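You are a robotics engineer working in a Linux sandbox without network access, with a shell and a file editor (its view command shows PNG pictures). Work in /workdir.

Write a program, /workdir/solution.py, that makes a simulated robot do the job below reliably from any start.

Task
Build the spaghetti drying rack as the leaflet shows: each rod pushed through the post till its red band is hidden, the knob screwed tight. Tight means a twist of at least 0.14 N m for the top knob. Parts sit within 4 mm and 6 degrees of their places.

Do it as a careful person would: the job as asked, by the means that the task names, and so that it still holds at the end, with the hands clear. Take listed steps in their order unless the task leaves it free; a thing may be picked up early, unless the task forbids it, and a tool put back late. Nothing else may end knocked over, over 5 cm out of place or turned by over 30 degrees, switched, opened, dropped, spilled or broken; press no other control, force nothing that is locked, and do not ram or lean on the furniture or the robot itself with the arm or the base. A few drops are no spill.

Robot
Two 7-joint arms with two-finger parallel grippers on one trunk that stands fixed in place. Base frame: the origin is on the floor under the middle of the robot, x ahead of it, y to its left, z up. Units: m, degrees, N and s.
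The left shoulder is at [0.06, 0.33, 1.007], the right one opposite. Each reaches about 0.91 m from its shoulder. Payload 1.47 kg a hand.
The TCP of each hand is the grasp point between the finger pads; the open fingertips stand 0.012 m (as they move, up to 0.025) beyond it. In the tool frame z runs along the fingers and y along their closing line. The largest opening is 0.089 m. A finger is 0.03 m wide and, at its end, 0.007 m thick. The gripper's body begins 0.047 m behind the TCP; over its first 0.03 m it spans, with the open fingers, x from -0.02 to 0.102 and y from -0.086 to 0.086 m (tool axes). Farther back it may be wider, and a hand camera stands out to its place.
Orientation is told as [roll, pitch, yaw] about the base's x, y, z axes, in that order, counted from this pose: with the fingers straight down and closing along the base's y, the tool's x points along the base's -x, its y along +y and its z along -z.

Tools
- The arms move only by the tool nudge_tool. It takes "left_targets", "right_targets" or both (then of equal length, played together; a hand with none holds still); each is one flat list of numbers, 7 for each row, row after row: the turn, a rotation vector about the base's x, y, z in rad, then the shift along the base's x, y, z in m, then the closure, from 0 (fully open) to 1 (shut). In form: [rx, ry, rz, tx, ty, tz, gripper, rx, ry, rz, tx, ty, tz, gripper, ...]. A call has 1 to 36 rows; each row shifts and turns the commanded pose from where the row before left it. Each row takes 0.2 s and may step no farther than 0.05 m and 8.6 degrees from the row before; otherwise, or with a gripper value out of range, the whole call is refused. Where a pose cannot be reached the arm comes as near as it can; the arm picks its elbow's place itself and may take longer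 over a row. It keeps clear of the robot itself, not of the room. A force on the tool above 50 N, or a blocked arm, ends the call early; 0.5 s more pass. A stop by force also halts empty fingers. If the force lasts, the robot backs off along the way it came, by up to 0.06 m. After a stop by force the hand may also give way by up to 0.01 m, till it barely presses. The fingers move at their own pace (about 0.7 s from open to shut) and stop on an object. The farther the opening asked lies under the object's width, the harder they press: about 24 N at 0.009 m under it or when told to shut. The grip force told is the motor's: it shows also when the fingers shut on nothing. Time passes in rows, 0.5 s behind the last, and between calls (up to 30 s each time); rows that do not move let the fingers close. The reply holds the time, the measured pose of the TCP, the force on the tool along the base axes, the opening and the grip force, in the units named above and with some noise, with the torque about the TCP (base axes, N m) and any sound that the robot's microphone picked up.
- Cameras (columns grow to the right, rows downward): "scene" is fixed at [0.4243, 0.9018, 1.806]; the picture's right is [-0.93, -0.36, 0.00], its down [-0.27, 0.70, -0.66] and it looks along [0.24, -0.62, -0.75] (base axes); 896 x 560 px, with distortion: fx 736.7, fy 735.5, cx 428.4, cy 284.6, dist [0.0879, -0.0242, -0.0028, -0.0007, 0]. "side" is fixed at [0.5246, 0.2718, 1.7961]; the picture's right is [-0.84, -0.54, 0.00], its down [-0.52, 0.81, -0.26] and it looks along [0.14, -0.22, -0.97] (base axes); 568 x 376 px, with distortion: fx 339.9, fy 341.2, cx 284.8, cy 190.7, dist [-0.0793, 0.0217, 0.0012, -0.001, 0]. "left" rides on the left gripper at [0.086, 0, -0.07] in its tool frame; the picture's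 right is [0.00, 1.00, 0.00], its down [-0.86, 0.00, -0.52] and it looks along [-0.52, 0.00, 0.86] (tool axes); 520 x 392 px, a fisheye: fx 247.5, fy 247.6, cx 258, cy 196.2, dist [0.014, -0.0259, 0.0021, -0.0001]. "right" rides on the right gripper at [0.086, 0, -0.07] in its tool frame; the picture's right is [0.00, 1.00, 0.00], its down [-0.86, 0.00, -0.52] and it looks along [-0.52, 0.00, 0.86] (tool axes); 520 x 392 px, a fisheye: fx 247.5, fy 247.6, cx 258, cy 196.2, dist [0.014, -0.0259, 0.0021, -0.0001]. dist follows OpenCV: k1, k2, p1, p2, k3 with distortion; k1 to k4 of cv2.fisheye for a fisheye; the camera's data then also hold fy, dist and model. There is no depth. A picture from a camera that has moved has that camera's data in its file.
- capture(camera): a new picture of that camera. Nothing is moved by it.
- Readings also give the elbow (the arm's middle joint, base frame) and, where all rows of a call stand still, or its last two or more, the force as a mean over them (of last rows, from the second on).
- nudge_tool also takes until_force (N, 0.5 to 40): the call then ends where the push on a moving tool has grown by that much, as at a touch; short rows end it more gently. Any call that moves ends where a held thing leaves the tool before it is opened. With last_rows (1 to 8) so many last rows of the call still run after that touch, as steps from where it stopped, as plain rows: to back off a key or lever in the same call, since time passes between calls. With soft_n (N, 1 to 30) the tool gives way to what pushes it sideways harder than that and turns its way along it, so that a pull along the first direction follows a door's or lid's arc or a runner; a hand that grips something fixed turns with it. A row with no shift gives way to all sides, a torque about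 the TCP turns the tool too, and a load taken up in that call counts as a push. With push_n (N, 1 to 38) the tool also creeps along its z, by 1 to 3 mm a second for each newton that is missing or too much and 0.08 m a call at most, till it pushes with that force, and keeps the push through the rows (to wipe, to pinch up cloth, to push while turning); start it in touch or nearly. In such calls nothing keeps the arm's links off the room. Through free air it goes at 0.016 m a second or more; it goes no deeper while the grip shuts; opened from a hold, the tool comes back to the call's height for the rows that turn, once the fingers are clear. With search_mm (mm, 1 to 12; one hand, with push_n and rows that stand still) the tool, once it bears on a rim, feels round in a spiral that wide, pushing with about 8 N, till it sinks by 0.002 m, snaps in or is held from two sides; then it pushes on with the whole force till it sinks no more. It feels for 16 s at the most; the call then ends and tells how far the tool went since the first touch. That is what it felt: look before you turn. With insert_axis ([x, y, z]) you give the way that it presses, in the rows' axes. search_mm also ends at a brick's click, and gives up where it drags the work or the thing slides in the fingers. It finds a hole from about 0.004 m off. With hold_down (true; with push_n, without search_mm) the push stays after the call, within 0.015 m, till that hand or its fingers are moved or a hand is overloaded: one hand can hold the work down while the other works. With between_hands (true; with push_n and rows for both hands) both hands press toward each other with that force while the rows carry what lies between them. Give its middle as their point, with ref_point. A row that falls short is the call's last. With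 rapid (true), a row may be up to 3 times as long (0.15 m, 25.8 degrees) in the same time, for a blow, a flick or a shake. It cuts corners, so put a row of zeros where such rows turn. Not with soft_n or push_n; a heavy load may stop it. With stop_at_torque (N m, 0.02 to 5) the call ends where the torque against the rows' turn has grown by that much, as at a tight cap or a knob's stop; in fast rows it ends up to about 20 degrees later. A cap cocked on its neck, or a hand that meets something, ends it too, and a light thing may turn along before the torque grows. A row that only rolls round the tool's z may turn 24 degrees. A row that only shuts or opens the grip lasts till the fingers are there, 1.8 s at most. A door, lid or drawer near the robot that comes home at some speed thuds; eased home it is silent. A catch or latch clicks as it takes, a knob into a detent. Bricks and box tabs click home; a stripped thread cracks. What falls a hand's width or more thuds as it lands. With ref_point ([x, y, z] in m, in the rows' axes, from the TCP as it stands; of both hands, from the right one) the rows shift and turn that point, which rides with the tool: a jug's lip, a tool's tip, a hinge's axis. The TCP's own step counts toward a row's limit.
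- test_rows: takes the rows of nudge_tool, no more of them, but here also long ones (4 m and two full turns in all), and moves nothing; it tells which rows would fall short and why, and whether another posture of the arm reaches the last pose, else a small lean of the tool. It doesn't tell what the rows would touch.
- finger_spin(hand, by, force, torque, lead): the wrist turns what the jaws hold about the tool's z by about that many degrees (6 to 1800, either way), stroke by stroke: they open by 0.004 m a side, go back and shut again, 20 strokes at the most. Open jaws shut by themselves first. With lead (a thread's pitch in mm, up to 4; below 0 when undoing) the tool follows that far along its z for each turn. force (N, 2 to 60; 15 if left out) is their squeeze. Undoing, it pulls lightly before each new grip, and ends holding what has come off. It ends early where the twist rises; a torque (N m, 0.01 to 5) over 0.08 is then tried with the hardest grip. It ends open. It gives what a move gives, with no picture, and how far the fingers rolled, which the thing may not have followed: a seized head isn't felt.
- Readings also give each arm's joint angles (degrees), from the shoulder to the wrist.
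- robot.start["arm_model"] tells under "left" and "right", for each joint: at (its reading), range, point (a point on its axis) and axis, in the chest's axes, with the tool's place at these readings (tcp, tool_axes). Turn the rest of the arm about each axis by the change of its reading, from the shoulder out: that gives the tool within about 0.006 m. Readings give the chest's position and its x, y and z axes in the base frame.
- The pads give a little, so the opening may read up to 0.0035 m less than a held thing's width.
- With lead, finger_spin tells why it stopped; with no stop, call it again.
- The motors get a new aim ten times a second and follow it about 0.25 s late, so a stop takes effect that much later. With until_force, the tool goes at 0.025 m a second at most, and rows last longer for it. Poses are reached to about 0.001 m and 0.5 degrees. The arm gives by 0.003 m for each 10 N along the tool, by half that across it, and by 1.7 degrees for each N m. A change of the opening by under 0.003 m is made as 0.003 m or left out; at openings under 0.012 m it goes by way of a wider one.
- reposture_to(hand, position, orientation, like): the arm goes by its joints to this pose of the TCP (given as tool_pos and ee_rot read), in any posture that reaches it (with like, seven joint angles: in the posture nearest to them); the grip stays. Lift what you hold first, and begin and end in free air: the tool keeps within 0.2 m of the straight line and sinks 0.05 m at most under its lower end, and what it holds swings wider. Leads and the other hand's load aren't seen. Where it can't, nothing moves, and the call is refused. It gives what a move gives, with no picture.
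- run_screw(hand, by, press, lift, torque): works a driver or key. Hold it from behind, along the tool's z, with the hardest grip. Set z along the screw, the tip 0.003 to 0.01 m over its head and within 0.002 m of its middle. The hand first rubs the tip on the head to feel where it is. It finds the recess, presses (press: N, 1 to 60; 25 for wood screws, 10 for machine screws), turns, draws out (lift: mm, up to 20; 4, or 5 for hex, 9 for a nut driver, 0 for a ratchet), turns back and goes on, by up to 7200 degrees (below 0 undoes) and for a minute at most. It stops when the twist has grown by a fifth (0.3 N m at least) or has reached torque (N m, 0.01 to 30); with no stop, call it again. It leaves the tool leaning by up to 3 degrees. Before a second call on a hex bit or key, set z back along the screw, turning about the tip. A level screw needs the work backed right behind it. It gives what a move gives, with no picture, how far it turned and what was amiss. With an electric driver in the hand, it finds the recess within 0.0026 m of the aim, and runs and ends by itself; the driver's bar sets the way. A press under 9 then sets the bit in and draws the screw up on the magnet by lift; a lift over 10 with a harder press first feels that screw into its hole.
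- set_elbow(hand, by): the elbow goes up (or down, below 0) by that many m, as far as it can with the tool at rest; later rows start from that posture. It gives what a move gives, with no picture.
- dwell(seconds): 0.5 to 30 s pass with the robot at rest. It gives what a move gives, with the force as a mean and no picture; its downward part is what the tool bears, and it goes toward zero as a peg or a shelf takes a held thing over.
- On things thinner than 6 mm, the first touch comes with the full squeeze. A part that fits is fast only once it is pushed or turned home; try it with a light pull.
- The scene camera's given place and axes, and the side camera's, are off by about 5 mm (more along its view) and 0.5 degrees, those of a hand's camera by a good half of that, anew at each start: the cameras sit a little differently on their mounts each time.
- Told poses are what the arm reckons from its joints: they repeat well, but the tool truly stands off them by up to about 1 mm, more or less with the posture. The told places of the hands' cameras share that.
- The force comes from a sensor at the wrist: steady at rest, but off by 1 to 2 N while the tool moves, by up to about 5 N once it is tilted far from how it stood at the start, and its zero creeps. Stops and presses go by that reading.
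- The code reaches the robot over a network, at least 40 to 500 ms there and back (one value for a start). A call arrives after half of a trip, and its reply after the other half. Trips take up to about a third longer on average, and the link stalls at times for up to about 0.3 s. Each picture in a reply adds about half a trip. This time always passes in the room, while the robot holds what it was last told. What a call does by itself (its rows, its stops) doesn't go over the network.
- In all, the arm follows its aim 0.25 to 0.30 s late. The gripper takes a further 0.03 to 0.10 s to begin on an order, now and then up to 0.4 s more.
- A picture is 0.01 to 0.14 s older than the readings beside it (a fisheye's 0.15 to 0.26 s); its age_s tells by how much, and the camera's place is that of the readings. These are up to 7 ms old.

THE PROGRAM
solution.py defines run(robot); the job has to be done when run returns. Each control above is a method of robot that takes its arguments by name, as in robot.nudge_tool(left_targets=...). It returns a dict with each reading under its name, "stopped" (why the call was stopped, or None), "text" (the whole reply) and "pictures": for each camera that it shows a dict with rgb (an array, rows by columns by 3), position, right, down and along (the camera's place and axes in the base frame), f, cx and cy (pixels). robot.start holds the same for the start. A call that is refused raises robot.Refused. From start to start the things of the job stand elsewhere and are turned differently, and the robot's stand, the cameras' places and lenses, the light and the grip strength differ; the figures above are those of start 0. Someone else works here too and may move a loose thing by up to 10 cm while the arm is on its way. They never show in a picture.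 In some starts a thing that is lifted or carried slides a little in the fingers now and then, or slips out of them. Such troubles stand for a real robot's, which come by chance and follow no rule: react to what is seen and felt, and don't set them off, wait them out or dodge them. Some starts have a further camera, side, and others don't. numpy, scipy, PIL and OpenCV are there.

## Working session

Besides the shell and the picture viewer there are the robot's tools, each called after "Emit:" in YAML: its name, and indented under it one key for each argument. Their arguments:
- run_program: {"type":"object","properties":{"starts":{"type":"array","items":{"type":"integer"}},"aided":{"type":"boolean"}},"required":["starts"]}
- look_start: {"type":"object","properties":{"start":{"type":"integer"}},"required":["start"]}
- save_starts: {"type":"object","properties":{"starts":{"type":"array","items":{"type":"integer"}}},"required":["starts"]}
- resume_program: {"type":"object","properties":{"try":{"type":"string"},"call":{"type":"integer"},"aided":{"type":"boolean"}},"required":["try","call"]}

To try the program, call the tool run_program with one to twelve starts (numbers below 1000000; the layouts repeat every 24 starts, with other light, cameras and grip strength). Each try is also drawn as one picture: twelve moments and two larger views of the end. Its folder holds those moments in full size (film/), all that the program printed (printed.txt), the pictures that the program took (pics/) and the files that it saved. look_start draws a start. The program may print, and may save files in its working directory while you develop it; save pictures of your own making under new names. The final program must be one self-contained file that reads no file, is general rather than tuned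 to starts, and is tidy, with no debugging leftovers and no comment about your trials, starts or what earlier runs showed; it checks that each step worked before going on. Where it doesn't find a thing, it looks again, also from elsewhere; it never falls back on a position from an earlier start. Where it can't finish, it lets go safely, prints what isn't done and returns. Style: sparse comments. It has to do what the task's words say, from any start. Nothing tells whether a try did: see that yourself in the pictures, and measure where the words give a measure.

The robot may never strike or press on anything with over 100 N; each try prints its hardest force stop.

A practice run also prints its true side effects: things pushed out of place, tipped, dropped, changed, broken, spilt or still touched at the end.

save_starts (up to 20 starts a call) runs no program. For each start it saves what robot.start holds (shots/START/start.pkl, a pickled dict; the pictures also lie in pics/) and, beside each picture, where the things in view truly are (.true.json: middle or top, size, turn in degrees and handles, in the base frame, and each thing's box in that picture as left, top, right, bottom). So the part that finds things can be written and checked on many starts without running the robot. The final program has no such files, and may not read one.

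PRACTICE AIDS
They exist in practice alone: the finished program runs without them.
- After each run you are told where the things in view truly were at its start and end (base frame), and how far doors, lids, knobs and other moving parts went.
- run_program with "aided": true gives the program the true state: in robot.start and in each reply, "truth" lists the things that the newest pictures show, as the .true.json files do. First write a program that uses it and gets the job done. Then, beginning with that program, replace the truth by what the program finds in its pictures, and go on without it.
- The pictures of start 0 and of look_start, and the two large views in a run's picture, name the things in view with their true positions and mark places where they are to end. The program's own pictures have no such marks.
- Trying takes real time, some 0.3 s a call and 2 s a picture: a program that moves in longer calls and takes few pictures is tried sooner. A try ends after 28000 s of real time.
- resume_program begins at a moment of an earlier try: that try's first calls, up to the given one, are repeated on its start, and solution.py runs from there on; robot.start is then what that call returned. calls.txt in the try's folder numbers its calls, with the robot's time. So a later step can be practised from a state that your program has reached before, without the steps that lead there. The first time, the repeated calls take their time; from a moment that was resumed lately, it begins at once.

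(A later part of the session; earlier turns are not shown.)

```bash
cd /workdir && wc src/*.py && cat /tmp/p1.py && cat src/a_geom.py src/b_shapes.py
```

```text
   108    400   3124 src/a_geom.py
   263   1794  12336 src/b_shapes.py
   192   1236   9564 src/c_fit.py
   206   1307   9816 src/d_find.py
   187   1016   8929 src/e_arm.py
   400   2271  20326 src/f_work.py
   753   4245  38182 src/g_job.py
  2109  12269 102277 total
import re
def sub(f,a,b):
    s=open(f).read(); assert s.count(a)==1,(f,a,s.count(a)); open(f,'w').write(s.replace(a,b))
def between(f,a,b,new):
    s=open(f).read(); i=s.index(a); j=s.index(b,i); open(f,'w').write(s[:i]+new+s[j:])
"""Builds the spaghetti drying rack in the leaflet's order: feet, post, rods from the bottom up, knob."""
import time
from itertools import islice

import cv2
import numpy as np
from numpy.linalg import inv, norm
from scipy.spatial.transform import Rotation

FOOT_L, FOOT_W, FOOT_H = 0.26, 0.046, 0.028
NOTCH_W, MORTISE_L, MORTISE_W = 0.047, 0.023, 0.015
POST_R, POST_H, STUD_H = 0.018, 0.285, 0.012
TENON_L, TENON_W, TENON_H = 0.022, 0.014, 0.0265
HOLE_R, HOLE_0, HOLE_PITCH, HOLE_YAW, HOLE_TURN, RODS = 0.007, 0.098, 0.021, -80, 20, 9
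ROD_R, ROD_L, BAND_L = 0.006, 0.26, 0.03
KNOB_R, NECK_R, BORE_R, KNOB_H = 0.0168, 0.013, 0.003, 0.037
KNOB_PROFILE = [(NECK_R, 0.0), (NECK_R, 0.015), (KNOB_R, 0.0185), (KNOB_R, 0.032), (0.012, KNOB_H)]
EX, EY, EZ = np.eye(3)


class Failed(Exception):
    """A step did not work."""


# ---------------------------------------------------------------- geometry

def unit(v):
    v = np.asarray(v, float)
    return v / np.maximum(norm(v, axis=-1, keepdims=True), 1e-12)


def frame(p=(0, 0, 0), rot=None):
    pose = np.eye(4)
    pose[:3, 3] = p
    if rot is not None:
        pose[:3, :3] = rot
    return pose


def shift(x=0.0, y=0.0, z=0.0):
    return frame((x, y, z))


def turn(axis, degrees, about=(0, 0, 0)):
    rot = Rotation.from_rotvec(unit(axis) * np.radians(degrees)).as_matrix()
    return frame(about - rot @ np.asarray(about, float), rot)


def twist(v):
    return frame(v[:3], Rotation.from_rotvec(v[3:]).as_matrix())


def untwist(pose):
    return np.r_[pose[:3, 3], Rotation.from_matrix(pose[:3, :3]).as_rotvec()]


def apply(pose, points):
    return np.asarray(points, float) @ pose[:3, :3].T + pose[:3, 3]


def step_between(a, b):
    """Shift and rotation vector, both in base axes, from pose a to pose b."""
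    return np.r_[b[:3, 3] - a[:3, 3], Rotation.from_matrix(b[:3, :3] @ a[:3, :3].T).as_rotvec()]


def stepped(pose, step):
    return frame(pose[:3, 3] + step[:3], Rotation.from_rotvec(step[3:]).as_matrix() @ pose[:3, :3])


def wrap(degrees, period=360.0):
    return (degrees + period / 2) % period - period / 2


def azimuth(v):
    return float(np.degrees(np.arctan2(v[1], v[0])))


def bearing(degrees):
    return np.array([np.cos(np.radians(degrees)), np.sin(np.radians(degrees)), 0.0])


def angle(a, b):
    return float(np.degrees(np.arccos(np.clip(unit(a) @ unit(b), -1, 1))))


def upright(p, yaw):
    return frame(p) @ turn(EZ, yaw)


def lying(p, yaw):
    """Frame with z level along yaw and y up."""
    return upright(p, yaw) @ frame(rot=np.array([EY, EZ, EX]).T)


def hand_at(p, heading, tilt=0.0, depth=0.0):
    """Tool pose with the camera towards heading, the fingers tilted that way, and p depth beyond the TCP."""
    return upright(p, heading) @ turn(EY, -tilt) @ turn(EX, 180) @ shift(z=-depth)


def tip_reach(width):
    """How far the fingertips stand beyond the TCP."""
    return np.sqrt(0.055 ** 2 - (width / 2 - 0.009) ** 2) - 0.030


def hole_frame(k):
    """Hole k in the post's frame; z runs through the hole and y up the post."""
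    return lying((0, 0, HOLE_0 + k * HOLE_PITCH), HOLE_YAW + k * HOLE_TURN)


# ---------------------------------------------------------------- part outlines
# An outline holds rows of: point, tangent, direction off the part, and colour weights that fall in that direction.

WOOD, RED, PALE, ANY = (1, 0, -1), (1, -1.4, 0.4), (0.3, 0.5, 0.2), (0, 0, 0)


def outline(points, tangents, outward, colour, keep):
    columns = [np.broadcast_to(np.asarray(c, float), points.shape) for c in (points, tangents, outward, colour)]
    return np.hstack(columns)[keep]


def corner_edge(points, tangents, n1, n2, eye, colour=WOOD, crease=ANY):
    """The visible part of a convex edge between faces with normals n1 and n2."""
    sight = unit(eye - points)
    f1, f2 = (sight * n1).sum(1), (sight * n2).sum(1)
    front, back = np.maximum(f1, f2), np.minimum(f1, f2)
    keep = (front > 0.12) & ((back < 0.01) | (back > 0.17))
    outward = np.where((back < 0.01)[:, None], np.add(n1, n2), n2)
    return outline(points, tangents, outward, np.where((back < 0.01)[:, None], colour, crease), keep)


def straight_edge(a, b, n1, n2, eye, n, **colours):
    a, b = np.asarray(a, float), np.asarray(b, float)
    return corner_edge(np.linspace(a, b, n + 2)[1:-1], unit(b - a), n1, n2, eye, **colours)


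def circle(r, z, n):
    t = np.arange(n) * 2 * np.pi / n
    radial = np.c_[np.cos(t), np.sin(t), 0 * t]
    return radial * r + z * EZ, np.cross(EZ, radial), radial


def rim(r, z, side, eye, n, **colours):
    points, tangents, radial = circle(r, z, n)
    return corner_edge(points, tangents, side * EZ, radial, eye, **colours)


def flanks(r, heights, eye, colour=WOOD):
    half = np.degrees(np.arccos(min(r / max(norm(eye[:2]), 1e-9), 1)))
    sides = [bearing(azimuth(eye) + s * half) for s in (-1, 1)]
    keep = np.full(len(heights), half > 30)
    return np.vstack([outline(r * side + np.outer(heights, EZ), EZ, side, colour, keep) for side in sides])


def mortise(x, y, z, eye):
    dark = dict(colour=PALE, crease=PALE)
    edges = []
    for s in (-1, 1):
        edges.append(straight_edge((s * x, -y, z), (s * x, y, z), EZ, -s * EX, eye, 8, **dark))
        edges.append(straight_edge((-x, s * y, z), (x, s * y, z), EZ, -s * EY, eye, 8, **dark))
    return np.vstack(edges)


def bar_edges(inner, eye):
    x, y, z = FOOT_L / 2, FOOT_W / 2, FOOT_H
    edges = []
    for s in (-1, 1):
        edges.append(straight_edge((s * x, -y, z), (s * x, y, z), EZ, s * EX, eye, 10, crease=PALE))
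        for t in (-1, 1):
            edges.append(straight_edge((s * inner, t * y, z), (s * x, t * y, z), EZ, t * EY, eye, 16, crease=PALE))
            edges.append(straight_edge((s * x, t * y, 0.006), (s * x, t * y, z), s * EX, t * EY, eye, 3))
    return np.vstack(edges)


def box(centre, half, pose=np.eye(4)):
    return pose @ frame(centre), np.asarray(half, float)


def round_bar(r, z0, z1):
    return [box((0, 0, (z0 + z1) / 2), (0.82 * r, 0.5 * r, (z1 - z0) / 2), turn(EZ, a)) for a in (0, 60, 120)]


class LowerFoot:
    """Origin under its middle, x along it."""
    name, colour, axis, middle = 'lower foot', WOOD, EX, FOOT_H / 2
    rests, grips = FOOT_H / 2, (0.041, 0.049)
    solids = [box((s * 0.077, 0, 0.014), (0.052, 0.022, 0.013)) for s in (-1, 1)]

    def edges(self, eye):
        x, y, z = NOTCH_W / 2, FOOT_W / 2, FOOT_H / 2
        edges = [bar_edges(x, eye), mortise(MORTISE_L / 2, MORTISE_W / 2, z, eye)]
        for s in (-1, 1):
            edges.append(straight_edge((s * x, -y, 2 * z), (s * x, y, 2 * z), EZ, -s * EX, eye, 10,
                                       colour=PALE, crease=PALE))
            if eye[1] * s < y:
                edges.append(straight_edge((-x, s * y, z), (x, s * y, z), EZ, s * EY, eye, 8))
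        return np.vstack(edges)


class UpperFoot:
    name, colour, axis, middle = 'upper foot', WOOD, EX, FOOT_H / 2
    rests, grips = FOOT_H / 2, (0.041, 0.049)
    solids = [box((0, 0, 0.014), (0.129, 0.022, 0.013))]

    def edges(self, eye):
        return np.vstack([bar_edges(0.0, eye), mortise(MORTISE_W / 2, MORTISE_L / 2, FOOT_H, eye)])


class Cross:
    """Both feet joined, in the lower foot's frame."""
    name, colour, axis, middle = 'feet', WOOD, EX, FOOT_H / 2
    rests, grips = FOOT_H / 2, (0.041, 0.049)
    solids = [box((0, 0, 0.014), (0.129, 0.022, 0.013), turn(EZ, a)) for a in (0, 90)]

    def edges(self, eye):
        across = turn(EZ, 90)
        return np.vstack([bar_edges(FOOT_W / 2, eye), moved(bar_edges(FOOT_W / 2, apply(inv(across), eye)), across),
                          mortise(MORTISE_L / 2, MORTISE_W / 2, FOOT_H, eye)])


class Post:
    """Origin at the shoulder, z towards the stud, x along the tenon; rods tells how far each rod is off centre."""
    name, colour, axis, middle = 'post', WOOD, EZ, 0.134
    rests, grips = POST_R, (0.031, 0.039)

    def __init__(self, rods=(), seated=False):
        self.rods, self.filled, self.seated = list(rods), len(rods), seated
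        self.solids = round_bar(POST_R, 0.001, POST_H - 0.001) + [box((0, 0, POST_H + 0.006), (0.002, 0.002, 0.006))]
        if seated:
            self.solids += [box(off * EZ, (0.007, 0.006, ROD_L / 2), hole_frame(k)) for k, off in enumerate(rods)]
        else:
            self.solids.append(box((0, 0, -0.013), (0.01, 0.006, 0.0125)))

    def edges(self, eye):
        edges = [flanks(POST_R, np.linspace(0.008, POST_H - 0.004, 44), eye), rim(POST_R, POST_H, 1, eye, 28)]
        t = np.arange(16) * np.pi / 8
        x, y = HOLE_R * np.cos(t), HOLE_R * np.sin(t)
        mouth = np.c_[x, y, np.sqrt(POST_R ** 2 - x ** 2)]
        tangents = unit(np.roll(mouth, -1, 0) - np.roll(mouth, 1, 0))
        normals = unit(mouth * (1, 0, 1))
        for k in range(self.filled, RODS):
            pose = hole_frame(k)
            if pose[:3, 2] @ eye < 0:
                pose = pose @ turn(EY, 180)
            facing = (unit(apply(inv(pose), eye) - mouth) * normals).sum(1) > 0.3
            edges.append(moved(outline(mouth, tangents, (0, 0, POST_R) - mouth, PALE, facing), pose))
        if not self.seated:
            edges.append(rim(POST_R, 0, -1, eye, 28))
            x, y, z = TENON_L / 2, TENON_W / 2, 0.0005 - TENON_H
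            for s in (-1, 1):
                edges.append(straight_edge((-x, s * (y - 0.0005), z), (x, s * (y - 0.0005), z), -EZ, s * EY, eye, 8))
                edges.append(straight_edge((s * (x - 0.0005), -y, z), (s * (x - 0.0005), y, z), -EZ, s * EX, eye, 5))
                edges += [straight_edge((s * x, t * y, z), (s * x, t * y, 0), s * EX, t * EY, eye, 8) for t in (-1, 1)]
        return np.vstack(edges)


class Rod:
    """Origin in its middle, z along it."""
    name, colour, axis, middle = 'rod', WOOD, EZ, 0.0
    rests, grips = ROD_R, (0.008, 0.014)
    solids = round_bar(ROD_R, 0.002 - ROD_L / 2, ROD_L / 2 - 0.002)

    def edges(self, eye):
        heights = np.linspace(0.02, ROD_L / 2 - 0.004, 18)
        edges = [flanks(ROD_R, np.r_[-heights, heights], eye), flanks(ROD_R, np.linspace(-0.01, 0.01, 4), eye, RED)]
        for s in (-1, 1):
            points, tangents, radial = circle(ROD_R, s * BAND_L / 2, 24)
            edges.append(outline(points, tangents, s * EZ, RED, (unit(eye - points) * radial).sum(1) > 0.3))
            edges.append(self.end(s, eye))
        return np.vstack(edges)

    @staticmethod
    def end(s, eye):
        """The silhouette of a chamfered end."""
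        sight = unit(eye - s * ROD_L / 2 * EZ)
        cone = abs(sight[2]) < 0.7
        points, tangents, radial = circle(ROD_R - 0.0017 * cone, s * (ROD_L / 2 - 0.0017 * (not cone)), 24)
        lean = radial @ unit(sight * (1, 1, 0))
        return outline(points, tangents, s * EZ, WOOD, (lean if s * sight[2] < 0 else -lean) > 0.6)


class Knob:
    """Origin at the bore's mouth, z towards the head."""
    name, colour, axis, middle = 'knob', RED, EZ, KNOB_H / 2
    rests, grips = KNOB_R, (0.022, 0.04)
    solids = round_bar(0.0125, 0.001, KNOB_H - 0.001) + round_bar(KNOB_R, 0.02, 0.031)

    def edges(self, eye):
        profile = np.array([(0, 0)] + KNOB_PROFILE + [(0, KNOB_H)])
        runs = unit(np.diff(profile, axis=0))
        points, tangents, radial = circle(BORE_R, 0, 12)
        edges = [outline(points, tangents, -radial, RED, unit(eye - points)[:, 2] < -0.4)]
        for (r, z), (r2, z2), before, after in zip(profile[1:], profile[2:], runs, runs[1:]):
            if before[0] * after[1] > before[1] * after[0]:
                points, tangents, radial = circle(r, z, 40)
                n1, n2 = (run[1] * radial - run[0] * EZ for run in (before, after))
                f1, f2 = ((unit(eye - points) * n).sum(1) for n in (n1, n2))
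                edges.append(outline(points, tangents, n1 + n2, RED, f1 * f2 < 0))
            level = (r + after[0] * (eye[2] - z) / max(after[1], 1e-9)) / max(norm(eye[:2]), 1e-9)
            for s in (-1, 1) * bool(abs(level) < 0.9):
                side = bearing(azimuth(eye) + s * np.degrees(np.arccos(level)))
                points = np.linspace(r * side + z * EZ, r2 * side + z2 * EZ, int((z2 - z) / 0.002) + 2)[1:-1]
                edges.append(outline(points, after[0] * side + after[1] * EZ, side, RED, slice(None)))
        return np.vstack(edges)


class Stub:
    """The end of a round part: origin on its end face, z out of that."""
    solids = []

    def __init__(self, radius, length, colour):
        self.radius, self.length, self.colour = radius, length, colour

    def edges(self, eye):
        points, tangents, radial = circle(self.radius, 0, 48)
        sight = unit(eye - points)
        end, side = sight[:, 2], (sight * radial).sum(1)
        return np.vstack([flanks(self.radius, np.linspace(-self.length, -0.002, 16), eye, self.colour),
                          outline(points, tangents, radial + EZ, self.colour, (end * side < 0) & (abs(side) > 0.3)),
                          outline(points, tangents, radial, ANY, np.minimum(end, side) > 0.17)])


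def moved(edges, pose):
    rot = pose[:3, :3].T
    return np.hstack([apply(pose, edges[:, :3]), edges[:, 3:6] @ rot, edges[:, 6:9] @ rot, edges[:, 9:]])


def placed(pose, solids):
    return [(pose @ at, half) for at, half in solids]


HAND_CAMERA = box((0.07, 0, -0.1), (0.034, 0.024, 0.053))


def gripper_solids(width):
    tip, y = tip_reach(width), width / 2
    solids = [box((0, 0, -0.108), (0.03, 0.053, 0.061)), box((0, 0, -0.2), (0.045, 0.045, 0.11))]
    for s in (-1, 1):
        solids += [box((0, s * (y + 0.0035), tip - 0.02), (0.015, 0.0035, 0.02)),
                   box((0, s * (y + 0.005), tip - 0.03), (0.015, 0.005, 0.012)),
                   box((0, s * (y + 0.009), tip - 0.048), (0.015, 0.009, 0.009)),
                   box((0, s * (y + 0.013), tip - 0.064), (0.015, 0.015, 0.011)),
                   box((0, s * (y / 2 + 0.025), tip - 0.085), (0.017, y / 2 + 0.018, 0.012))]
    return solids


def gaps(first, second):
    """For each box of the second set, a lower bound on its distance to the first set."""
    if not len(first) or not len(second):
        return np.full(max(len(second), 1), np.inf)
    a, b = np.broadcast_arrays(np.array([s[0] for s in first])[:, None], np.array([s[0] for s in second]))
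    half_a, half_b = np.array([s[1] for s in first])[:, None, :, None], np.array([s[1] for s in second])[:, :, None]
    u, v = a[..., :3, :3], b[..., :3, :3]
    crosses = np.cross(u.swapaxes(2, 3)[:, :, :, None], v.swapaxes(2, 3)[:, :, None]).reshape(*a.shape[:2], 9, 3)
    axes = np.concatenate([u.swapaxes(2, 3), v.swapaxes(2, 3), unit(crosses)], 2)
    return (abs(axes @ (b - a)[..., :3, 3:]) - abs(axes @ u) @ half_a - abs(axes @ v) @ half_b).max((2, 3)).min(0)


def first_hit(points, eye, solids):
    """Where the line of sight to each point meets a box: under 1 before the point, over 1 behind it."""
    if not len(solids) or not len(points):
        return np.full(len(points), np.inf)
    poses, halves = np.array([s[0] for s in solids]), np.array([s[1] for s in solids])[:, None]
    origin = (eye - poses[:, :3, 3])[:, None] @ poses[:, :3, :3]
    sight = (points - eye) @ poses[:, :3, :3] + 1e-12
    a, b = (-halves - origin) / sight, (halves - origin) / sight
    enter, leave = np.minimum(a, b).max(2), np.maximum(a, b).min(2)
    return np.where((enter < leave) & (leave > 0), enter, np.inf).min(0)


def hidden(points, eye, solids):
    return first_hit(points, eye, solids) < 0.995
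```

```bash
cd /workdir && cat src/c_fit.py
```

```text
# ---------------------------------------------------------------- pictures and model fitting

class Body:
    """A shape with its pose: in the base frame, or in the tool frame of the hand that holds it."""

    def __init__(self, shape, pose, hand=None):
        self.shape, self.pose, self.hand = shape, pose, hand
        self.score = 0.0

    def world(self, tools):
        return self.pose if self.hand is None else tools[self.hand] @ self.pose

    def solids(self, tools):
        return placed(self.world(tools), self.shape.solids)

    def pivot(self):
        """The frame, on the body, in which fits move it: its own, or the pads' if it is held."""
        return np.eye(4) if self.hand is None else inv(self.pose) @ shift(z=0.018)

    @property
    def at(self):
        return self.pose[:3, 3]

    @property
    def middle(self):
        return apply(self.pose, (0, 0, self.shape.middle))

    @property
    def axis(self):
        return self.pose[:3, :3] @ self.shape.axis


def solids_of(bodies, tools):
    return [solid for body in bodies for solid in body.solids(tools)]


class View:
    def __init__(self, camera, picture, tools, widths, mounts):
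        self.camera, self.tools, self.widths, self.mounts = camera, tools, widths, mounts
        self.rgb = np.ascontiguousarray(picture['rgb'][..., :3])
        self.focal = np.array([picture['f'], picture.get('fy', picture['f'])])
        self.centre = np.array([picture['cx'], picture['cy']])
        self.dist = np.r_[picture.get('dist', []), np.zeros(5)]
        self.fisheye = picture.get('model') == 'fisheye'
        axes = np.array([picture['right'], picture['down'], picture['along']]).T
        self.told = frame(picture['position'], Rotation.from_matrix(axes).as_matrix())
        self.solids = [(at, half + 0.002) for h in tools
                       for at, half in placed(tools[h], gripper_solids(widths[h]) + [HAND_CAMERA] * (h != camera))]
        self.image = self.rgb.astype(np.float32) * np.float32(170 / max(np.percentile(self.rgb[..., 0], 92), 60))

    @property
    def pose(self):
        return self.told @ twist(self.mounts.get(self.camera, np.zeros(6)))

    def lens(self, points):
        x, y, z = np.moveaxis(points, -1, 0)
        k = self.dist
        if self.fisheye:
            r = np.maximum(np.hypot(x, y), 1e-9)
            t = np.arctan2(r, z)
            t2 = np.minimum(t * t, 2.0)
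            s = t * (1 + t2 * (k[0] + t2 * (k[1] + t2 * (k[2] + t2 * k[3])))) / r
            u, v = x * s, y * s
        else:
            x, y = x / np.maximum(z, 1e-3), y / np.maximum(z, 1e-3)
            r2 = np.minimum(x * x + y * y, 2.0)
            s = 1 + r2 * (k[0] + r2 * (k[1] + r2 * k[4]))
            u = x * s + 2 * k[2] * x * y + k[3] * (r2 + 2 * x * x)
            v = y * s + k[2] * (r2 + 2 * y * y) + 2 * k[3] * x * y
        return np.stack([u, v], -1) * self.focal + self.centre

    def project(self, points):
        return self.lens(apply(inv(self.pose), points))

    def inside(self, px, margin=4):
        size = np.array(self.rgb.shape[1::-1])
        ok = ((px > margin) & (px < size - 1 - margin)).all(-1)
        return ok & (norm(px - self.centre, axis=-1) < 0.49 * size[0] - margin) if self.fisheye else ok

    def sample(self, px):
        px = px.astype(np.float32)
        return cv2.remap(self.image, px[..., 0], px[..., 1], cv2.INTER_CUBIC, borderMode=cv2.BORDER_REPLICATE)

    def edge_offsets(self, px, normal, colour, reach):
        """Offset along each normal to the best edge of the expected kind, and that edge's strength."""
        span = np.ceil(reach.max()) + 2
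        s = np.arange(-span, span + 0.01, 0.5)
        line = px[:, None] + s[:, None] * normal[:, None]
        along = normal[:, None, ::-1] * (-1, 1)
        profile = sum(self.sample(line + o * along) for o in (-1, 0, 1)) / 3
        slope, s = profile[:, 3:] - profile[:, :-3], (s[3:] + s[:-3]) / 2
        size = norm(slope, axis=2)
        falls = (slope * colour[:, None]).sum(2) <= -0.04 * size * norm(colour, axis=1)[:, None]
        peaks = (size[:, 1:-1] >= size[:, 2:]) & (size[:, 1:-1] >= size[:, :-2]) & falls[:, 1:-1]
        far = abs(s[1:-1]) / reach[:, None]
        merit = np.sqrt(size[:, 1:-1]) * peaks * np.exp(-0.5 * far ** 2) * (far < 1.4)
        rows, best = np.arange(len(px)), merit.argmax(1) + 1
        a, b, c = size[rows, best - 1], size[rows, best], size[rows, best + 1]
        offset = s[best] + np.clip(0.25 * (a - c) / np.minimum(a - 2 * b + c, -1e-6), -0.25, 0.25)
        return offset, b * (merit.max(1) > 0)


def trace(view, body, scene):
    """The body's visible edges: points in the camera's frame, colours, normals in the picture, slopes, worths."""
    world, camera = body.world(view.tools), view.pose
    local, eye = inv(camera) @ world, camera[:3, 3]
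    edges = body.shape.edges(inv(local)[:3, 3])
    edges = edges[view.inside(view.lens(apply(local, edges[:, :3])))]
    points = apply(world, edges[:, :3])
    alike = first_hit(points, eye, solids_of([b for b in scene if b.shape.colour == body.shape.colour], view.tools))
    unlike = view.solids + solids_of([b for b in scene if b.shape.colour != body.shape.colour], view.tools)
    visible = (alike > 0.995) & ~hidden(points, eye, unlike)
    edges = edges[visible]
    faint = np.isfinite(alike[visible]) & (edges[:, 9:] == body.shape.colour).all(1)
    edges[faint, 9:] = ANY
    seen = moved(edges, local)
    px = view.lens(seen[:, :3])
    slopes = np.stack([(view.lens(seen[:, :3] + 1e-5 * e) - px) / 1e-5 for e in np.eye(3)], -1)
    normal = unit(np.einsum('nij,nj->ni', slopes, seen[:, 3:6]))[:, ::-1] * (-1, 1)
    normal *= np.where(np.einsum('ni,nij,nj->n', normal, slopes, seen[:, 6:9]) < 0, -1, 1)[:, None]
    gradient = np.einsum('ni,nij->nj', normal, slopes)
    return seen[:, :3], edges[:, 9:], normal, gradient, np.where(faint, 0.25, 1.0)


def measure(view, body, scene, reach):
    """For the body's visible edges: pixel errors, search ranges, strengths, worths, and slopes for twists."""
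    points, colour, normal, gradient, worth = trace(view, body, scene)
    if not len(points):
        return *np.zeros((4, 0)), *np.zeros((2, 0, 6))
    ranges = np.clip(np.hypot(reach * 1e-3 * norm(gradient, axis=1), 1.3), 0, 24)
    offset, strength = view.edge_offsets(view.lens(points), normal, colour, ranges)
    pivot = inv(view.pose) @ body.world(view.tools) @ body.pivot()
    own = gradient @ pivot[:3, :3]
    return (offset, ranges, np.clip((strength - 5) / 15, 0, 1), worth,
            np.hstack([own, np.cross(apply(inv(pivot), points), own)]),
            -np.hstack([gradient, np.cross(points, gradient)]))


def slide(views, body, shifts, others=()):
    """Moves the body by the one of these shifts, in its own axes, at which its edges show best."""
    merit = np.zeros(len(shifts))
    for view in views:
        points, colour, normal, *_ = trace(view, body, [body] + [b for b in others if b is not body])
        if len(points):
            px = view.lens(points + (shifts @ (inv(view.pose) @ body.world(view.tools))[:3, :3].T)[:, None])
            fall = ((view.sample(px - 1.5 * normal) - view.sample(px + 1.5 * normal)) * colour).sum(2)
            merit += np.tanh(fall / 40).sum(1)
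    body.pose = body.pose @ frame(shifts[merit.argmax()])
    return merit.max()


def along(axis, span, step=0.002):
    return np.outer(np.arange(-span, span + step / 2, step), axis)


def give(mm, degrees):
    """How far a fit may move a body along and about its own axes."""
    return np.r_[np.broadcast_to(mm, 3) * 1e-3, np.radians(np.broadcast_to(degrees, 3))]


MOUNT_GIVE = give(3, 0.35)


def fit(views, bodies, gives, others=(), reach=4.0, calibrate=()):
    """Fits the bodies' poses, and the mounts of the cameras named, to edges up to reach mm away."""
    sigma = np.concatenate(list(gives) + [MOUNT_GIVE] * len(calibrate))
    scene, mounts = list(bodies) + [b for b in others if b not in bodies], views[0].mounts
    state = np.concatenate([np.zeros(6 * len(bodies))] + [mounts[c] for c in calibrate])
    for reach in (reach, 0.7 * reach, 0.45 * reach, min(0.25 * reach, 1.5), 0.6):
        found = []
        for i, body in enumerate(bodies):
            for view in views:
                *numbers, own, camera = measure(view, body, scene, reach)
                rows = np.zeros((len(own), len(sigma) // 6, 6))
                rows[:, i] = own
                if view.camera in calibrate:
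                    rows[:, len(bodies) + calibrate.index(view.camera)] = camera
                found.append((*numbers, np.full(len(own), i), rows.reshape(len(own), len(sigma))))
        error, ranges, strength, worth, owner, slopes = map(np.concatenate, zip(*found))
        change = np.zeros(len(sigma))
        for scale in (1.0, 0.7, 0.5, 0.35, 0.35):
            w = strength * worth / (1 + ((error - slopes @ change) / (scale * ranges)) ** 2) ** 2
            information = slopes.T @ (w[:, None] * slopes) + np.diag(sigma ** -2.0)
            change = np.linalg.solve(information, slopes.T @ (w * error) - state / sigma ** 2)
        state = state + change
        for body, step in zip(bodies, change.reshape(-1, 6)):
            body.pose = body.pose @ body.pivot() @ twist(step) @ inv(body.pivot())
        mounts.update(zip(calibrate, state.reshape(-1, 6)[len(bodies):]))
    good = worth * np.sqrt(strength) * np.exp(-0.5 * ((error - slopes @ change) / (0.6 * ranges)) ** 2)
    for i, body in enumerate(bodies):
        body.score = float(good[owner == i].sum() / max(worth[owner == i].sum(), 20))
```

```bash
cd /workdir && cat src/d_find.py src/e_arm.py
```

```text
# ---------------------------------------------------------------- finding the parts

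CELL = 0.003
GRID = np.stack(np.meshgrid(np.arange(0.35, 1.1, CELL), np.arange(-0.75, 0.75, CELL), 0, indexing='ij'), -1)[:, :, 0]
YAWS = range(0, 180, 3)


def top_down(view, z, known=(), step=1):
    """The picture laid on the level plane at z; nan where that is out of sight or a known body is seen."""
    points, coarse = GRID[::step, ::step] + z * EZ, GRID[::4, ::4] + z * EZ
    px = view.project(points)
    covered = first_hit(coarse.reshape(-1, 3), view.pose[:3, 3], view.solids + solids_of(known, view.tools)) < np.inf
    covered = cv2.resize(covered.reshape(coarse.shape[:2]).astype(np.float32), points.shape[1::-1])
    return np.where((view.inside(px) & (covered < 0.2))[..., None], view.sample(px), np.nan).astype(np.float32)


def woodness(colour):
    return np.clip((colour[..., 0] - colour[..., 2]) / 60, 0, 1) * np.clip(colour[..., 1] / 140, 0, 1)


def redness(colour):
    return np.clip(3 * (colour[..., 0] - 2 * colour[..., 1] + colour[..., 2]) / (colour.sum(-1) + 30), 0, 1)


def agreed(views, z, quality, known=()):
    """How much of a quality the plane at z has in all the views that show it."""
    return np.nan_to_num(np.fmin.reduce([quality(top_down(view, z, known)) for view in views]))


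def part_level(views):
    """The height at which the views agree best on where there is wood."""
    def agreement(z):
        maps = np.array([woodness(top_down(view, z, step=2)) for view in views]) ** 2
        maps = maps[:, np.isfinite(maps).sum(0) >= 2]
        return np.nanmin(maps, 0).sum() / np.nanmax(maps, 0).sum()
    coarse = max(np.arange(0.62, 0.9, 0.02), key=agreement)
    return max(coarse + np.arange(-0.015, 0.016, 0.005), key=agreement)


def bare_table(views, z):
    """The cells at which some view shows the table's green."""
    ahead = (abs(GRID[..., 0] - 0.7) < 0.2) & (abs(GRID[..., 1]) < 0.6)
    bare = np.zeros(GRID.shape[:2], bool)
    for view in views:
        colour = top_down(view, z)
        green = (colour[..., 1] - colour[..., 0]) / (colour.sum(-1) + 10)
        bare |= green > max(np.nanpercentile(np.r_[green[ahead], 0], 90) - 0.045, 0.02)
    bare = cv2.morphologyEx(cv2.medianBlur(bare.astype(np.uint8), 5), cv2.MORPH_CLOSE, np.ones((5, 5)))
    return bare > 0


def footprint(body, margin):
    """The cells under a body."""
    cells = np.zeros(GRID.shape[:2], bool)
    for at, half in placed(body.pose, UpperFoot.solids if isinstance(body.shape, LowerFoot) else body.shape.solids):
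        cells |= (abs(apply(inv(at), GRID + at[2, 3] * EZ)) < half + margin).all(-1)
    return cells


def bar_scores(image, length, width, margin, yaws=YAWS):
    """For each yaw and cell, how much brighter a rectangle there is than its border."""
    r = np.arange(-int(length / 2 / CELL) - 8, int(length / 2 / CELL) + 9) * CELL
    offsets, scores = np.stack(np.meshgrid(r, r, 0, indexing='ij'), -1)[:, :, 0], []
    for yaw in yaws:
        u, v = abs(offsets @ bearing(yaw)) - length / 2, abs(offsets @ bearing(yaw + 90)) - width / 2
        inner = np.clip(0.5 - np.maximum(u, v) / CELL, 0, 1)
        sides, ends = (u < 0) & (v > CELL / 2) & (v < margin), (v < 0) & (u > CELL / 2) & (u < margin)
        kernel = inner / inner.sum() - 0.7 * sides / sides.sum() - 0.3 * ends / ends.sum()
        scores.append(cv2.filter2D(image, -1, kernel))
    return np.array(scores)


def peaks(scores, length, width, count, least):
    """The best places and yaws, each more than a length or a width from the others."""
    best, which = scores.max(0), scores.argmax(0)
    for _ in range(count):
        i = np.unravel_index(best.argmax(), best.shape)
        if best[i] < least:
            return
        yaw, away = YAWS[which[i]], GRID - GRID[i]
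        best[(abs(away @ bearing(yaw)) < length) & (abs(away @ bearing(yaw + 90)) < width)] = -1
        yield GRID[i], yaw


def best_of(bodies):
    return max(bodies, key=lambda body: body.score, default=None)


def foot_at(views, shape, point, yaw, known):
    foot = Body(shape, upright(point - FOOT_H * EZ, yaw))
    fit(views, [foot], [give((12, 12, 8), (0.5, 3, 5))], known, reach=10)
    slide(views, foot, along(EX, 0.03), known)
    fit(views, [foot], [give(6, (1, 3, 3))], known)
    return foot


def post_at(views, point, yaw, known):
    """Tries the post both ways round and at every roll."""
    line = Body(Post([0] * RODS), lying(point, yaw) @ shift(z=-0.13))
    fit(views, [line], [give((12, 8, 12), (3, 5, 12))], known, reach=10)
    ways = [line.pose, line.pose @ turn(EY, 180, (0, 0, 0.13))]
    posts = [Body(Post(), way @ turn(EZ, roll)) for way in ways for roll in range(-90, 90, 15)]
    post = max(posts, key=lambda body: slide(views, body, along(EZ, 0.05), known))
    fit(views, [post], [give(4, (2, 2, 10))], known)
    return post


def knob_at(views, point, known):
    """Tries the knob standing, on its head and on its side."""
    middle = shift(z=-KNOB_H / 2)
    ways = [frame(point), frame(point) @ turn(EX, 180)] + [lying(point, yaw) for yaw in range(0, 360, 30)]
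    knobs = [Body(Knob(), way @ middle) for way in ways]
    for knob in knobs:
        fit(views, [knob], [give(8, (8, 8, 0.1))], known, reach=8)
    return best_of(knobs)


def find_bars(views, table, shapes, known):
    """Finds the feet and the post; a shape that is not seen is left out."""
    level, candidates, found = table + FOOT_H, [], []
    wood = cv2.morphologyEx(agreed(views, level, woodness, known), cv2.MORPH_CLOSE, np.ones((5, 5)))
    for point, yaw in peaks(bar_scores(wood, 0.27, 0.041, 0.012), 0.16, 0.03, 8, 0.1):
        point = point + level * EZ
        for shape in shapes:
            if isinstance(shape, Post):
                candidates.append(post_at(views, point, yaw, known))
            else:
                candidates += [foot_at(views, shape, point, yaw + turned, known)
                               for turned in ((0, 90) if isinstance(shape, Cross) else (0,))]
    for body in sorted(candidates, key=lambda body: -body.score):
        taken = any(body.shape.name == other.shape.name or same_place(body, other) for other in found)
        if body.score > 0.5 and not taken:
            found.append(body)
    return found


def same_place(a, b):
    return norm(a.middle - b.middle) < 0.025 and abs(a.axis @ b.axis) > 0.9


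def find_rods(views, table, known, rods):
    """Finds loose rods other than those given."""
    rods, count = list(rods), len(rods)
    for view in views:
        colour = np.nan_to_num(top_down(view, table + 0.02, known))
        bands = bar_scores(redness(colour), BAND_L, 2 * ROD_R, 0.009)
        sticks = bar_scores(woodness(colour), ROD_L, 2 * ROD_R, 0.009)
        for point, yaw in peaks(np.sqrt(np.clip(bands, 0, 1) * np.clip(sticks, 0, 1)), 0.03, 0.009, 14, 0.12):
            rod = Body(Rod(), lying(point + (table + 0.02) * EZ, yaw))
            fit([view], [rod], [give((5, 8, 5), (3, 3, 0.1))], known, reach=6)
            fit([view], [rod], [give((2, 4, 2), (2, 1, 0.1))], known, reach=2)
            sight = unit(rod.at - view.pose[:3, 3])
            if rod.score > 0.7 and all(norm(np.cross(other.at - rod.at, sight)) > 0.011 for other in rods):
                rods.append(rod)
    return rods[count:]


def band_offset(views, hole, known):
    """How far along the hole a rod's band is from the middle, going by the red that shows; 0 if none does."""
    places = np.arange(-ROD_L / 2, ROD_L / 2, 0.001)
    points, red = apply(hole, np.outer(places, EZ) + (ROD_R - 0.001) * EY), np.zeros(len(places), bool)
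    for view in views:
        px = view.project(points)
        seen = view.inside(px) & ~hidden(points, view.pose[:3, 3], view.solids + solids_of(known, view.tools))
        red |= seen & (redness(view.sample(px[None])[0]) > 0.45)
    runs = np.split(places, np.flatnonzero(np.diff(red)) + 1)[int(not red[0])::2]
    band = max(runs, key=len, default=())
    if len(band) < 2:
        return 0.0
    outer = band[abs(band).argmax()]
    return outer - np.sign(outer) * BAND_L / 2


def threaded_rods(view, post, known):
    """The rods in the post as this view shows them; None for one of which no end is seen."""
    rods = [Body(Rod(), post.pose @ hole_frame(k) @ shift(y=ROD_R - HOLE_R, z=off))
            for k, off in enumerate(post.shape.rods)]
    scene = [body for body in known if body is not post] + [Body(Post(seated=True), post.pose)] + rods
    fit([view], rods, [give((1, 0.3, 0.1), (0.3, 3, 0.1))] * len(rods), scene, reach=8)
    for rod in rods:
        slide([view], rod, along(EZ, 0.03, 0.001), scene)
    fit([view], rods, [give((1, 0.3, 3), (0.3, 1, 0.1))] * len(rods), scene, reach=2)

    def seen(rod):
        ends = apply(rod.pose, [(0, ROD_R, s * (ROD_L / 2 + d)) for s in (-1, 1) for d in (-0.004, 0.004)])
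        free = ~hidden(ends, view.pose[:3, 3], view.solids + solids_of(scene, view.tools))
        return rod.score > 0.5 and (free & view.inside(view.project(ends))).reshape(2, 2).all(1).any()

    return [rod if seen(rod) else None for rod in rods]


def stud_offset(view, post, knob, known):
    """The way from the knob's mouth to the stud's tip; only its part across the sight is sure."""
    top = Body(Stub(POST_R, 0.04, WOOD), post.pose @ shift(z=POST_H))
    neck = Body(Stub(NECK_R, 0.013, RED), knob.world(view.tools) @ turn(EX, 180))
    fit([view], [top, neck], [give(2, 0.3)] * 2, known, reach=3)
    return apply(top.pose, STUD_H * EZ) - neck.at


def find_knob(views, table, known):
    level = table + 0.022
    blobs = bar_scores(agreed(views, level, redness, known), 0.028, 0.028, 0.015, yaws=[0])
    knob = best_of(knob_at(views, point + level * EZ, known) for point, _ in peaks(blobs, 0.03, 0.03, 3, 0.15))
    return knob if knob and knob.score > 0.45 else None

# ---------------------------------------------------------------- arms

HANDS = LEFT, RIGHT = 'left', 'right'
FINGERS_DOWN = np.diag([-1.0, 1.0, -1.0])
OPEN, SPEED = 0.089, 0.24
EASY_POSTURES = np.array([(45, -45, -37, 140, -40, 45, 20), (-135, 45, 143, 140, -40, 45, 20)])


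class Chain:
    """One arm's kinematics, for telling what it can reach."""

    def __init__(self, start, hand):
        model = start['arm_model'][hand]
        chest = frame(start['chest position'], Rotation.from_matrix(np.array(start['chest axes']).T).as_matrix())
        self.at, self.limits = np.radians(model['at']), np.radians(model['range'])
        self.points, self.axes = apply(chest, model['point']), unit(np.array(model['axis']) @ chest[:3, :3].T)
        self.tool = chest @ frame(model['tcp'], Rotation.from_matrix(np.array(model['tool_axes']).T).as_matrix())
        self.shoulder, self.roll_sense = self.points[0], self.axes[6] @ self.tool[:3, 2]

    def forward(self, joints):
        turns = Rotation.from_rotvec(self.axes * (joints - self.at)[:, None]).as_matrix()
        pose, points, axes = np.eye(4), [], []
        for point, axis, rot in zip(self.points, self.axes, turns):
            points.append(apply(pose, point)), axes.append(pose[:3, :3] @ axis)
            pose = pose @ frame(point - rot @ point, rot)
        return pose @ self.tool, np.array(points), np.array(axes)

    def descend(self, goal, joints, rounds=60):
        joints = np.array(joints, float)
        for _ in range(rounds):
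            tool, points, axes = self.forward(joints)
            error = step_between(tool, goal) * (1, 1, 1, 0.3, 0.3, 0.3)
            slopes = np.vstack([np.cross(axes, tool[:3, 3] - points).T, 0.3 * axes.T])
            inverse = slopes.T @ inv(slopes @ slopes.T + 1e-4 * np.eye(6))
            relax = -joints * (0, 0, 0.4, 0, 0.02, 0, 0)
            change = inverse @ error + relax - inverse @ (slopes @ relax)
            joints = np.clip(joints + change * min(1, 0.3 / max(abs(change).max(), 1e-9)),
                             self.limits[:, 0] + 0.05, self.limits[:, 1] - 0.05)
            if abs(change).max() < 2e-3:
                break
        return joints if norm(error) < 0.002 else None

    def reaches(self, goal):
        wrist = apply(goal, (0, 0, -0.247)) - self.shoulder
        sign = self.axes[0, 2]
        facing = sign * np.radians(azimuth(wrist))
        level = hand_at((0, 0, 0), azimuth(wrist), angle(goal[:3, 2], -EZ))
        roll = sign * np.arctan2(level[:3, 1] @ goal[:3, 0], level[:3, 0] @ goal[:3, 0])
        for side, bend in ((0, 0.9), (0, -0.9), (1.2, 0.9), (-1.2, 0.9)):
            joints = self.descend(goal, (facing, 0.4, 0, 1.6, side, bend, np.clip(roll - side, -2.9, 2.9)))
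            if joints is not None and abs(joints[4]) < 2.4:
                return True
        return False


class Arms:
    """Moves the hands and takes pictures."""

    def __init__(self, robot):
        self.robot, self.reading = robot, dict(robot.start)
        self.mounts = {camera: np.zeros(6) for camera in (*HANDS, 'scene')}
        self.chains = {h: Chain(robot.start, h) for h in HANDS}
        self.aim = {h: self.tool(h) for h in HANDS}
        self.closure = {h: 0.0 for h in HANDS}
        self.stopped, self.text = None, ''

    def tool(self, hand):
        rot = Rotation.from_euler('xyz', self.reading[hand + '_ee_rot'], degrees=True).as_matrix()
        return frame(self.reading[hand + '_tool_pos'], rot @ FINGERS_DOWN)

    def tools(self):
        return {h: self.tool(h) for h in HANDS}

    def width(self, hand):
        return self.reading[hand + '_width']

    def force(self, hand):
        return np.array(self.reading[hand + '_contact_force'])

    def joints(self, hand):
        return np.array(self.reading[hand + '_joint angles'])

    def strained(self, hand):
        joints = self.joints(hand)
        return (abs(joints[::2]) > (155, 155, 110, 120)).any() or joints[5] < 10

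    def call(self, control, **arguments):
        reply = getattr(self.robot, control)(**arguments)
        self.reading.update(reply)
        self.stopped, self.text = reply.get('stopped'), reply.get('text', '')
        return reply

    def look(self, camera):
        """A picture taken with both hands at rest, since it is older than the readings."""
        for _ in range(4):
            before = self.tools()
            time.sleep(0.3)
            picture = self.call('capture', camera=camera)['pictures'][camera]
            drift = abs(np.array([step_between(before[h], self.tool(h)) for h in HANDS]))
            if drift[:, :3].max() < 0.0008 and drift[:, 3:].max() < 0.004:
                break
        return View(camera, picture, self.tools(), {h: self.width(h) for h in HANDS}, self.mounts)

    def rows(self, hand, poses):
        steps = [step_between(a, b) for a, b in zip([self.aim[hand]] + poses, poses)]
        return {hand + '_targets': [float(x) for step in steps for x in (*step[3:], *step[:3], self.closure[hand])]}

    def path(self, hand, goals, speed):
        """Straight lines through the goals, easing in and out, as poses for rows."""
        poses, last = [], self.aim[hand]
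        for goal in goals:
            step = step_between(last, goal)
            n = int(np.ceil(1.5 * max(norm(step[:3]) / (0.2 * speed), np.degrees(norm(step[3:])) / 8.4, 1e-3)))
            t = np.arange(1, n + 1) / n
            poses += [stepped(last, step * s) for s in t * t * (3 - 2 * t)]
            last = goal
        return poses

    def can_follow(self, hand, goals):
        poses = self.path(hand, goals, SPEED)
        return 'fall short' not in self.robot.test_rows(**self.rows(hand, poses if len(poses) <= 36 else goals))['text']

    def play(self, hand, poses, **options):
        """Sends poses as rows; False if the call ended early."""
        for i in range(0, len(poses), 36):
            self.call('nudge_tool', **self.rows(hand, poses[i:i + 36]), **options)
            early = self.stopped or 'out of reach' in self.text
            self.aim[hand] = self.tool(hand) if early or 'push_n' in options else poses[i:i + 36][-1]
            if early:
                return False
        return True

    def move(self, hand, *goals, speed=SPEED):
        """False if the hand was stopped on the way."""
        return self.play(hand, self.path(hand, goals, speed) + [goals[-1]] * 2)

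    def go(self, hand, *goals, speed=SPEED):
        """A move through free air that has to arrive."""
        if not self.move(hand, *goals, speed=speed):
            raise Failed(f'the {hand} hand did not arrive ({self.stopped or "out of reach"})')
        miss = step_between(self.tool(hand), goals[-1])
        if (norm(miss[:3]) > 0.002 or norm(miss[3:]) > 0.012) and norm(self.force(hand)) < 6:
            self.aim[hand] = self.tool(hand)
            self.move(hand, goals[-1], speed=speed)

    def home_in(self, hand, goal, point=(0, 0, 0), within=0.0004, free=None):
        """Works round the arm's dead band until a point of the tool frame is at its place."""
        for _ in range(8):
            miss = apply(goal, point) - apply(self.tool(hand), point)
            if free is not None:
                miss -= free * (miss @ free)
            if norm(miss) < within:
                break
            aim = frame(0.6 * miss) @ self.aim[hand]
            away = frame(0.003 * (-goal[:3, 2] if free is None else -free)) @ aim
            self.play(hand, [away, aim, aim, aim])

    def feel(self, hand, way, force, step=0.004):
        """Moves along way until a touch; True if there was one."""
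        n = int(np.ceil(norm(way) / step))
        poses = [frame(np.asarray(way) * i / n) @ self.aim[hand] for i in range(1, n + 1)]
        return not self.play(hand, poses, until_force=force)

    def push_to(self, hand, miss):
        """Shifts the hand until miss(), the shift that is still wanted, has all but gone."""
        for _ in range(4):
            if norm(miss()) > 0.0006 and self.feel(hand, miss(), 15, step=0.005):
                return

    def grip(self, hand, width=0.0):
        self.closure[hand] = float(np.clip(1 - width / OPEN, 0, 1))
        self.play(hand, [self.aim[hand]])
        return self.width(hand)

    def repose(self, hand, goal):
        """Goes to the goal by the joints, in a posture far from their ends; False if there is no such way."""
        angles = Rotation.from_matrix(goal[:3, :3] @ FINGERS_DOWN).as_euler('xyz', degrees=True)
        for like in sorted(EASY_POSTURES, key=lambda joints: norm(joints - self.joints(hand))):
            try:
                self.call('reposture_to', hand=hand, position=goal[:3, 3].tolist(), orientation=angles.tolist(),
                          like=like.tolist())
            except self.robot.Refused:
                continue
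            self.aim[hand] = self.tool(hand) if self.stopped else goal
            return not self.stopped
        return False
```

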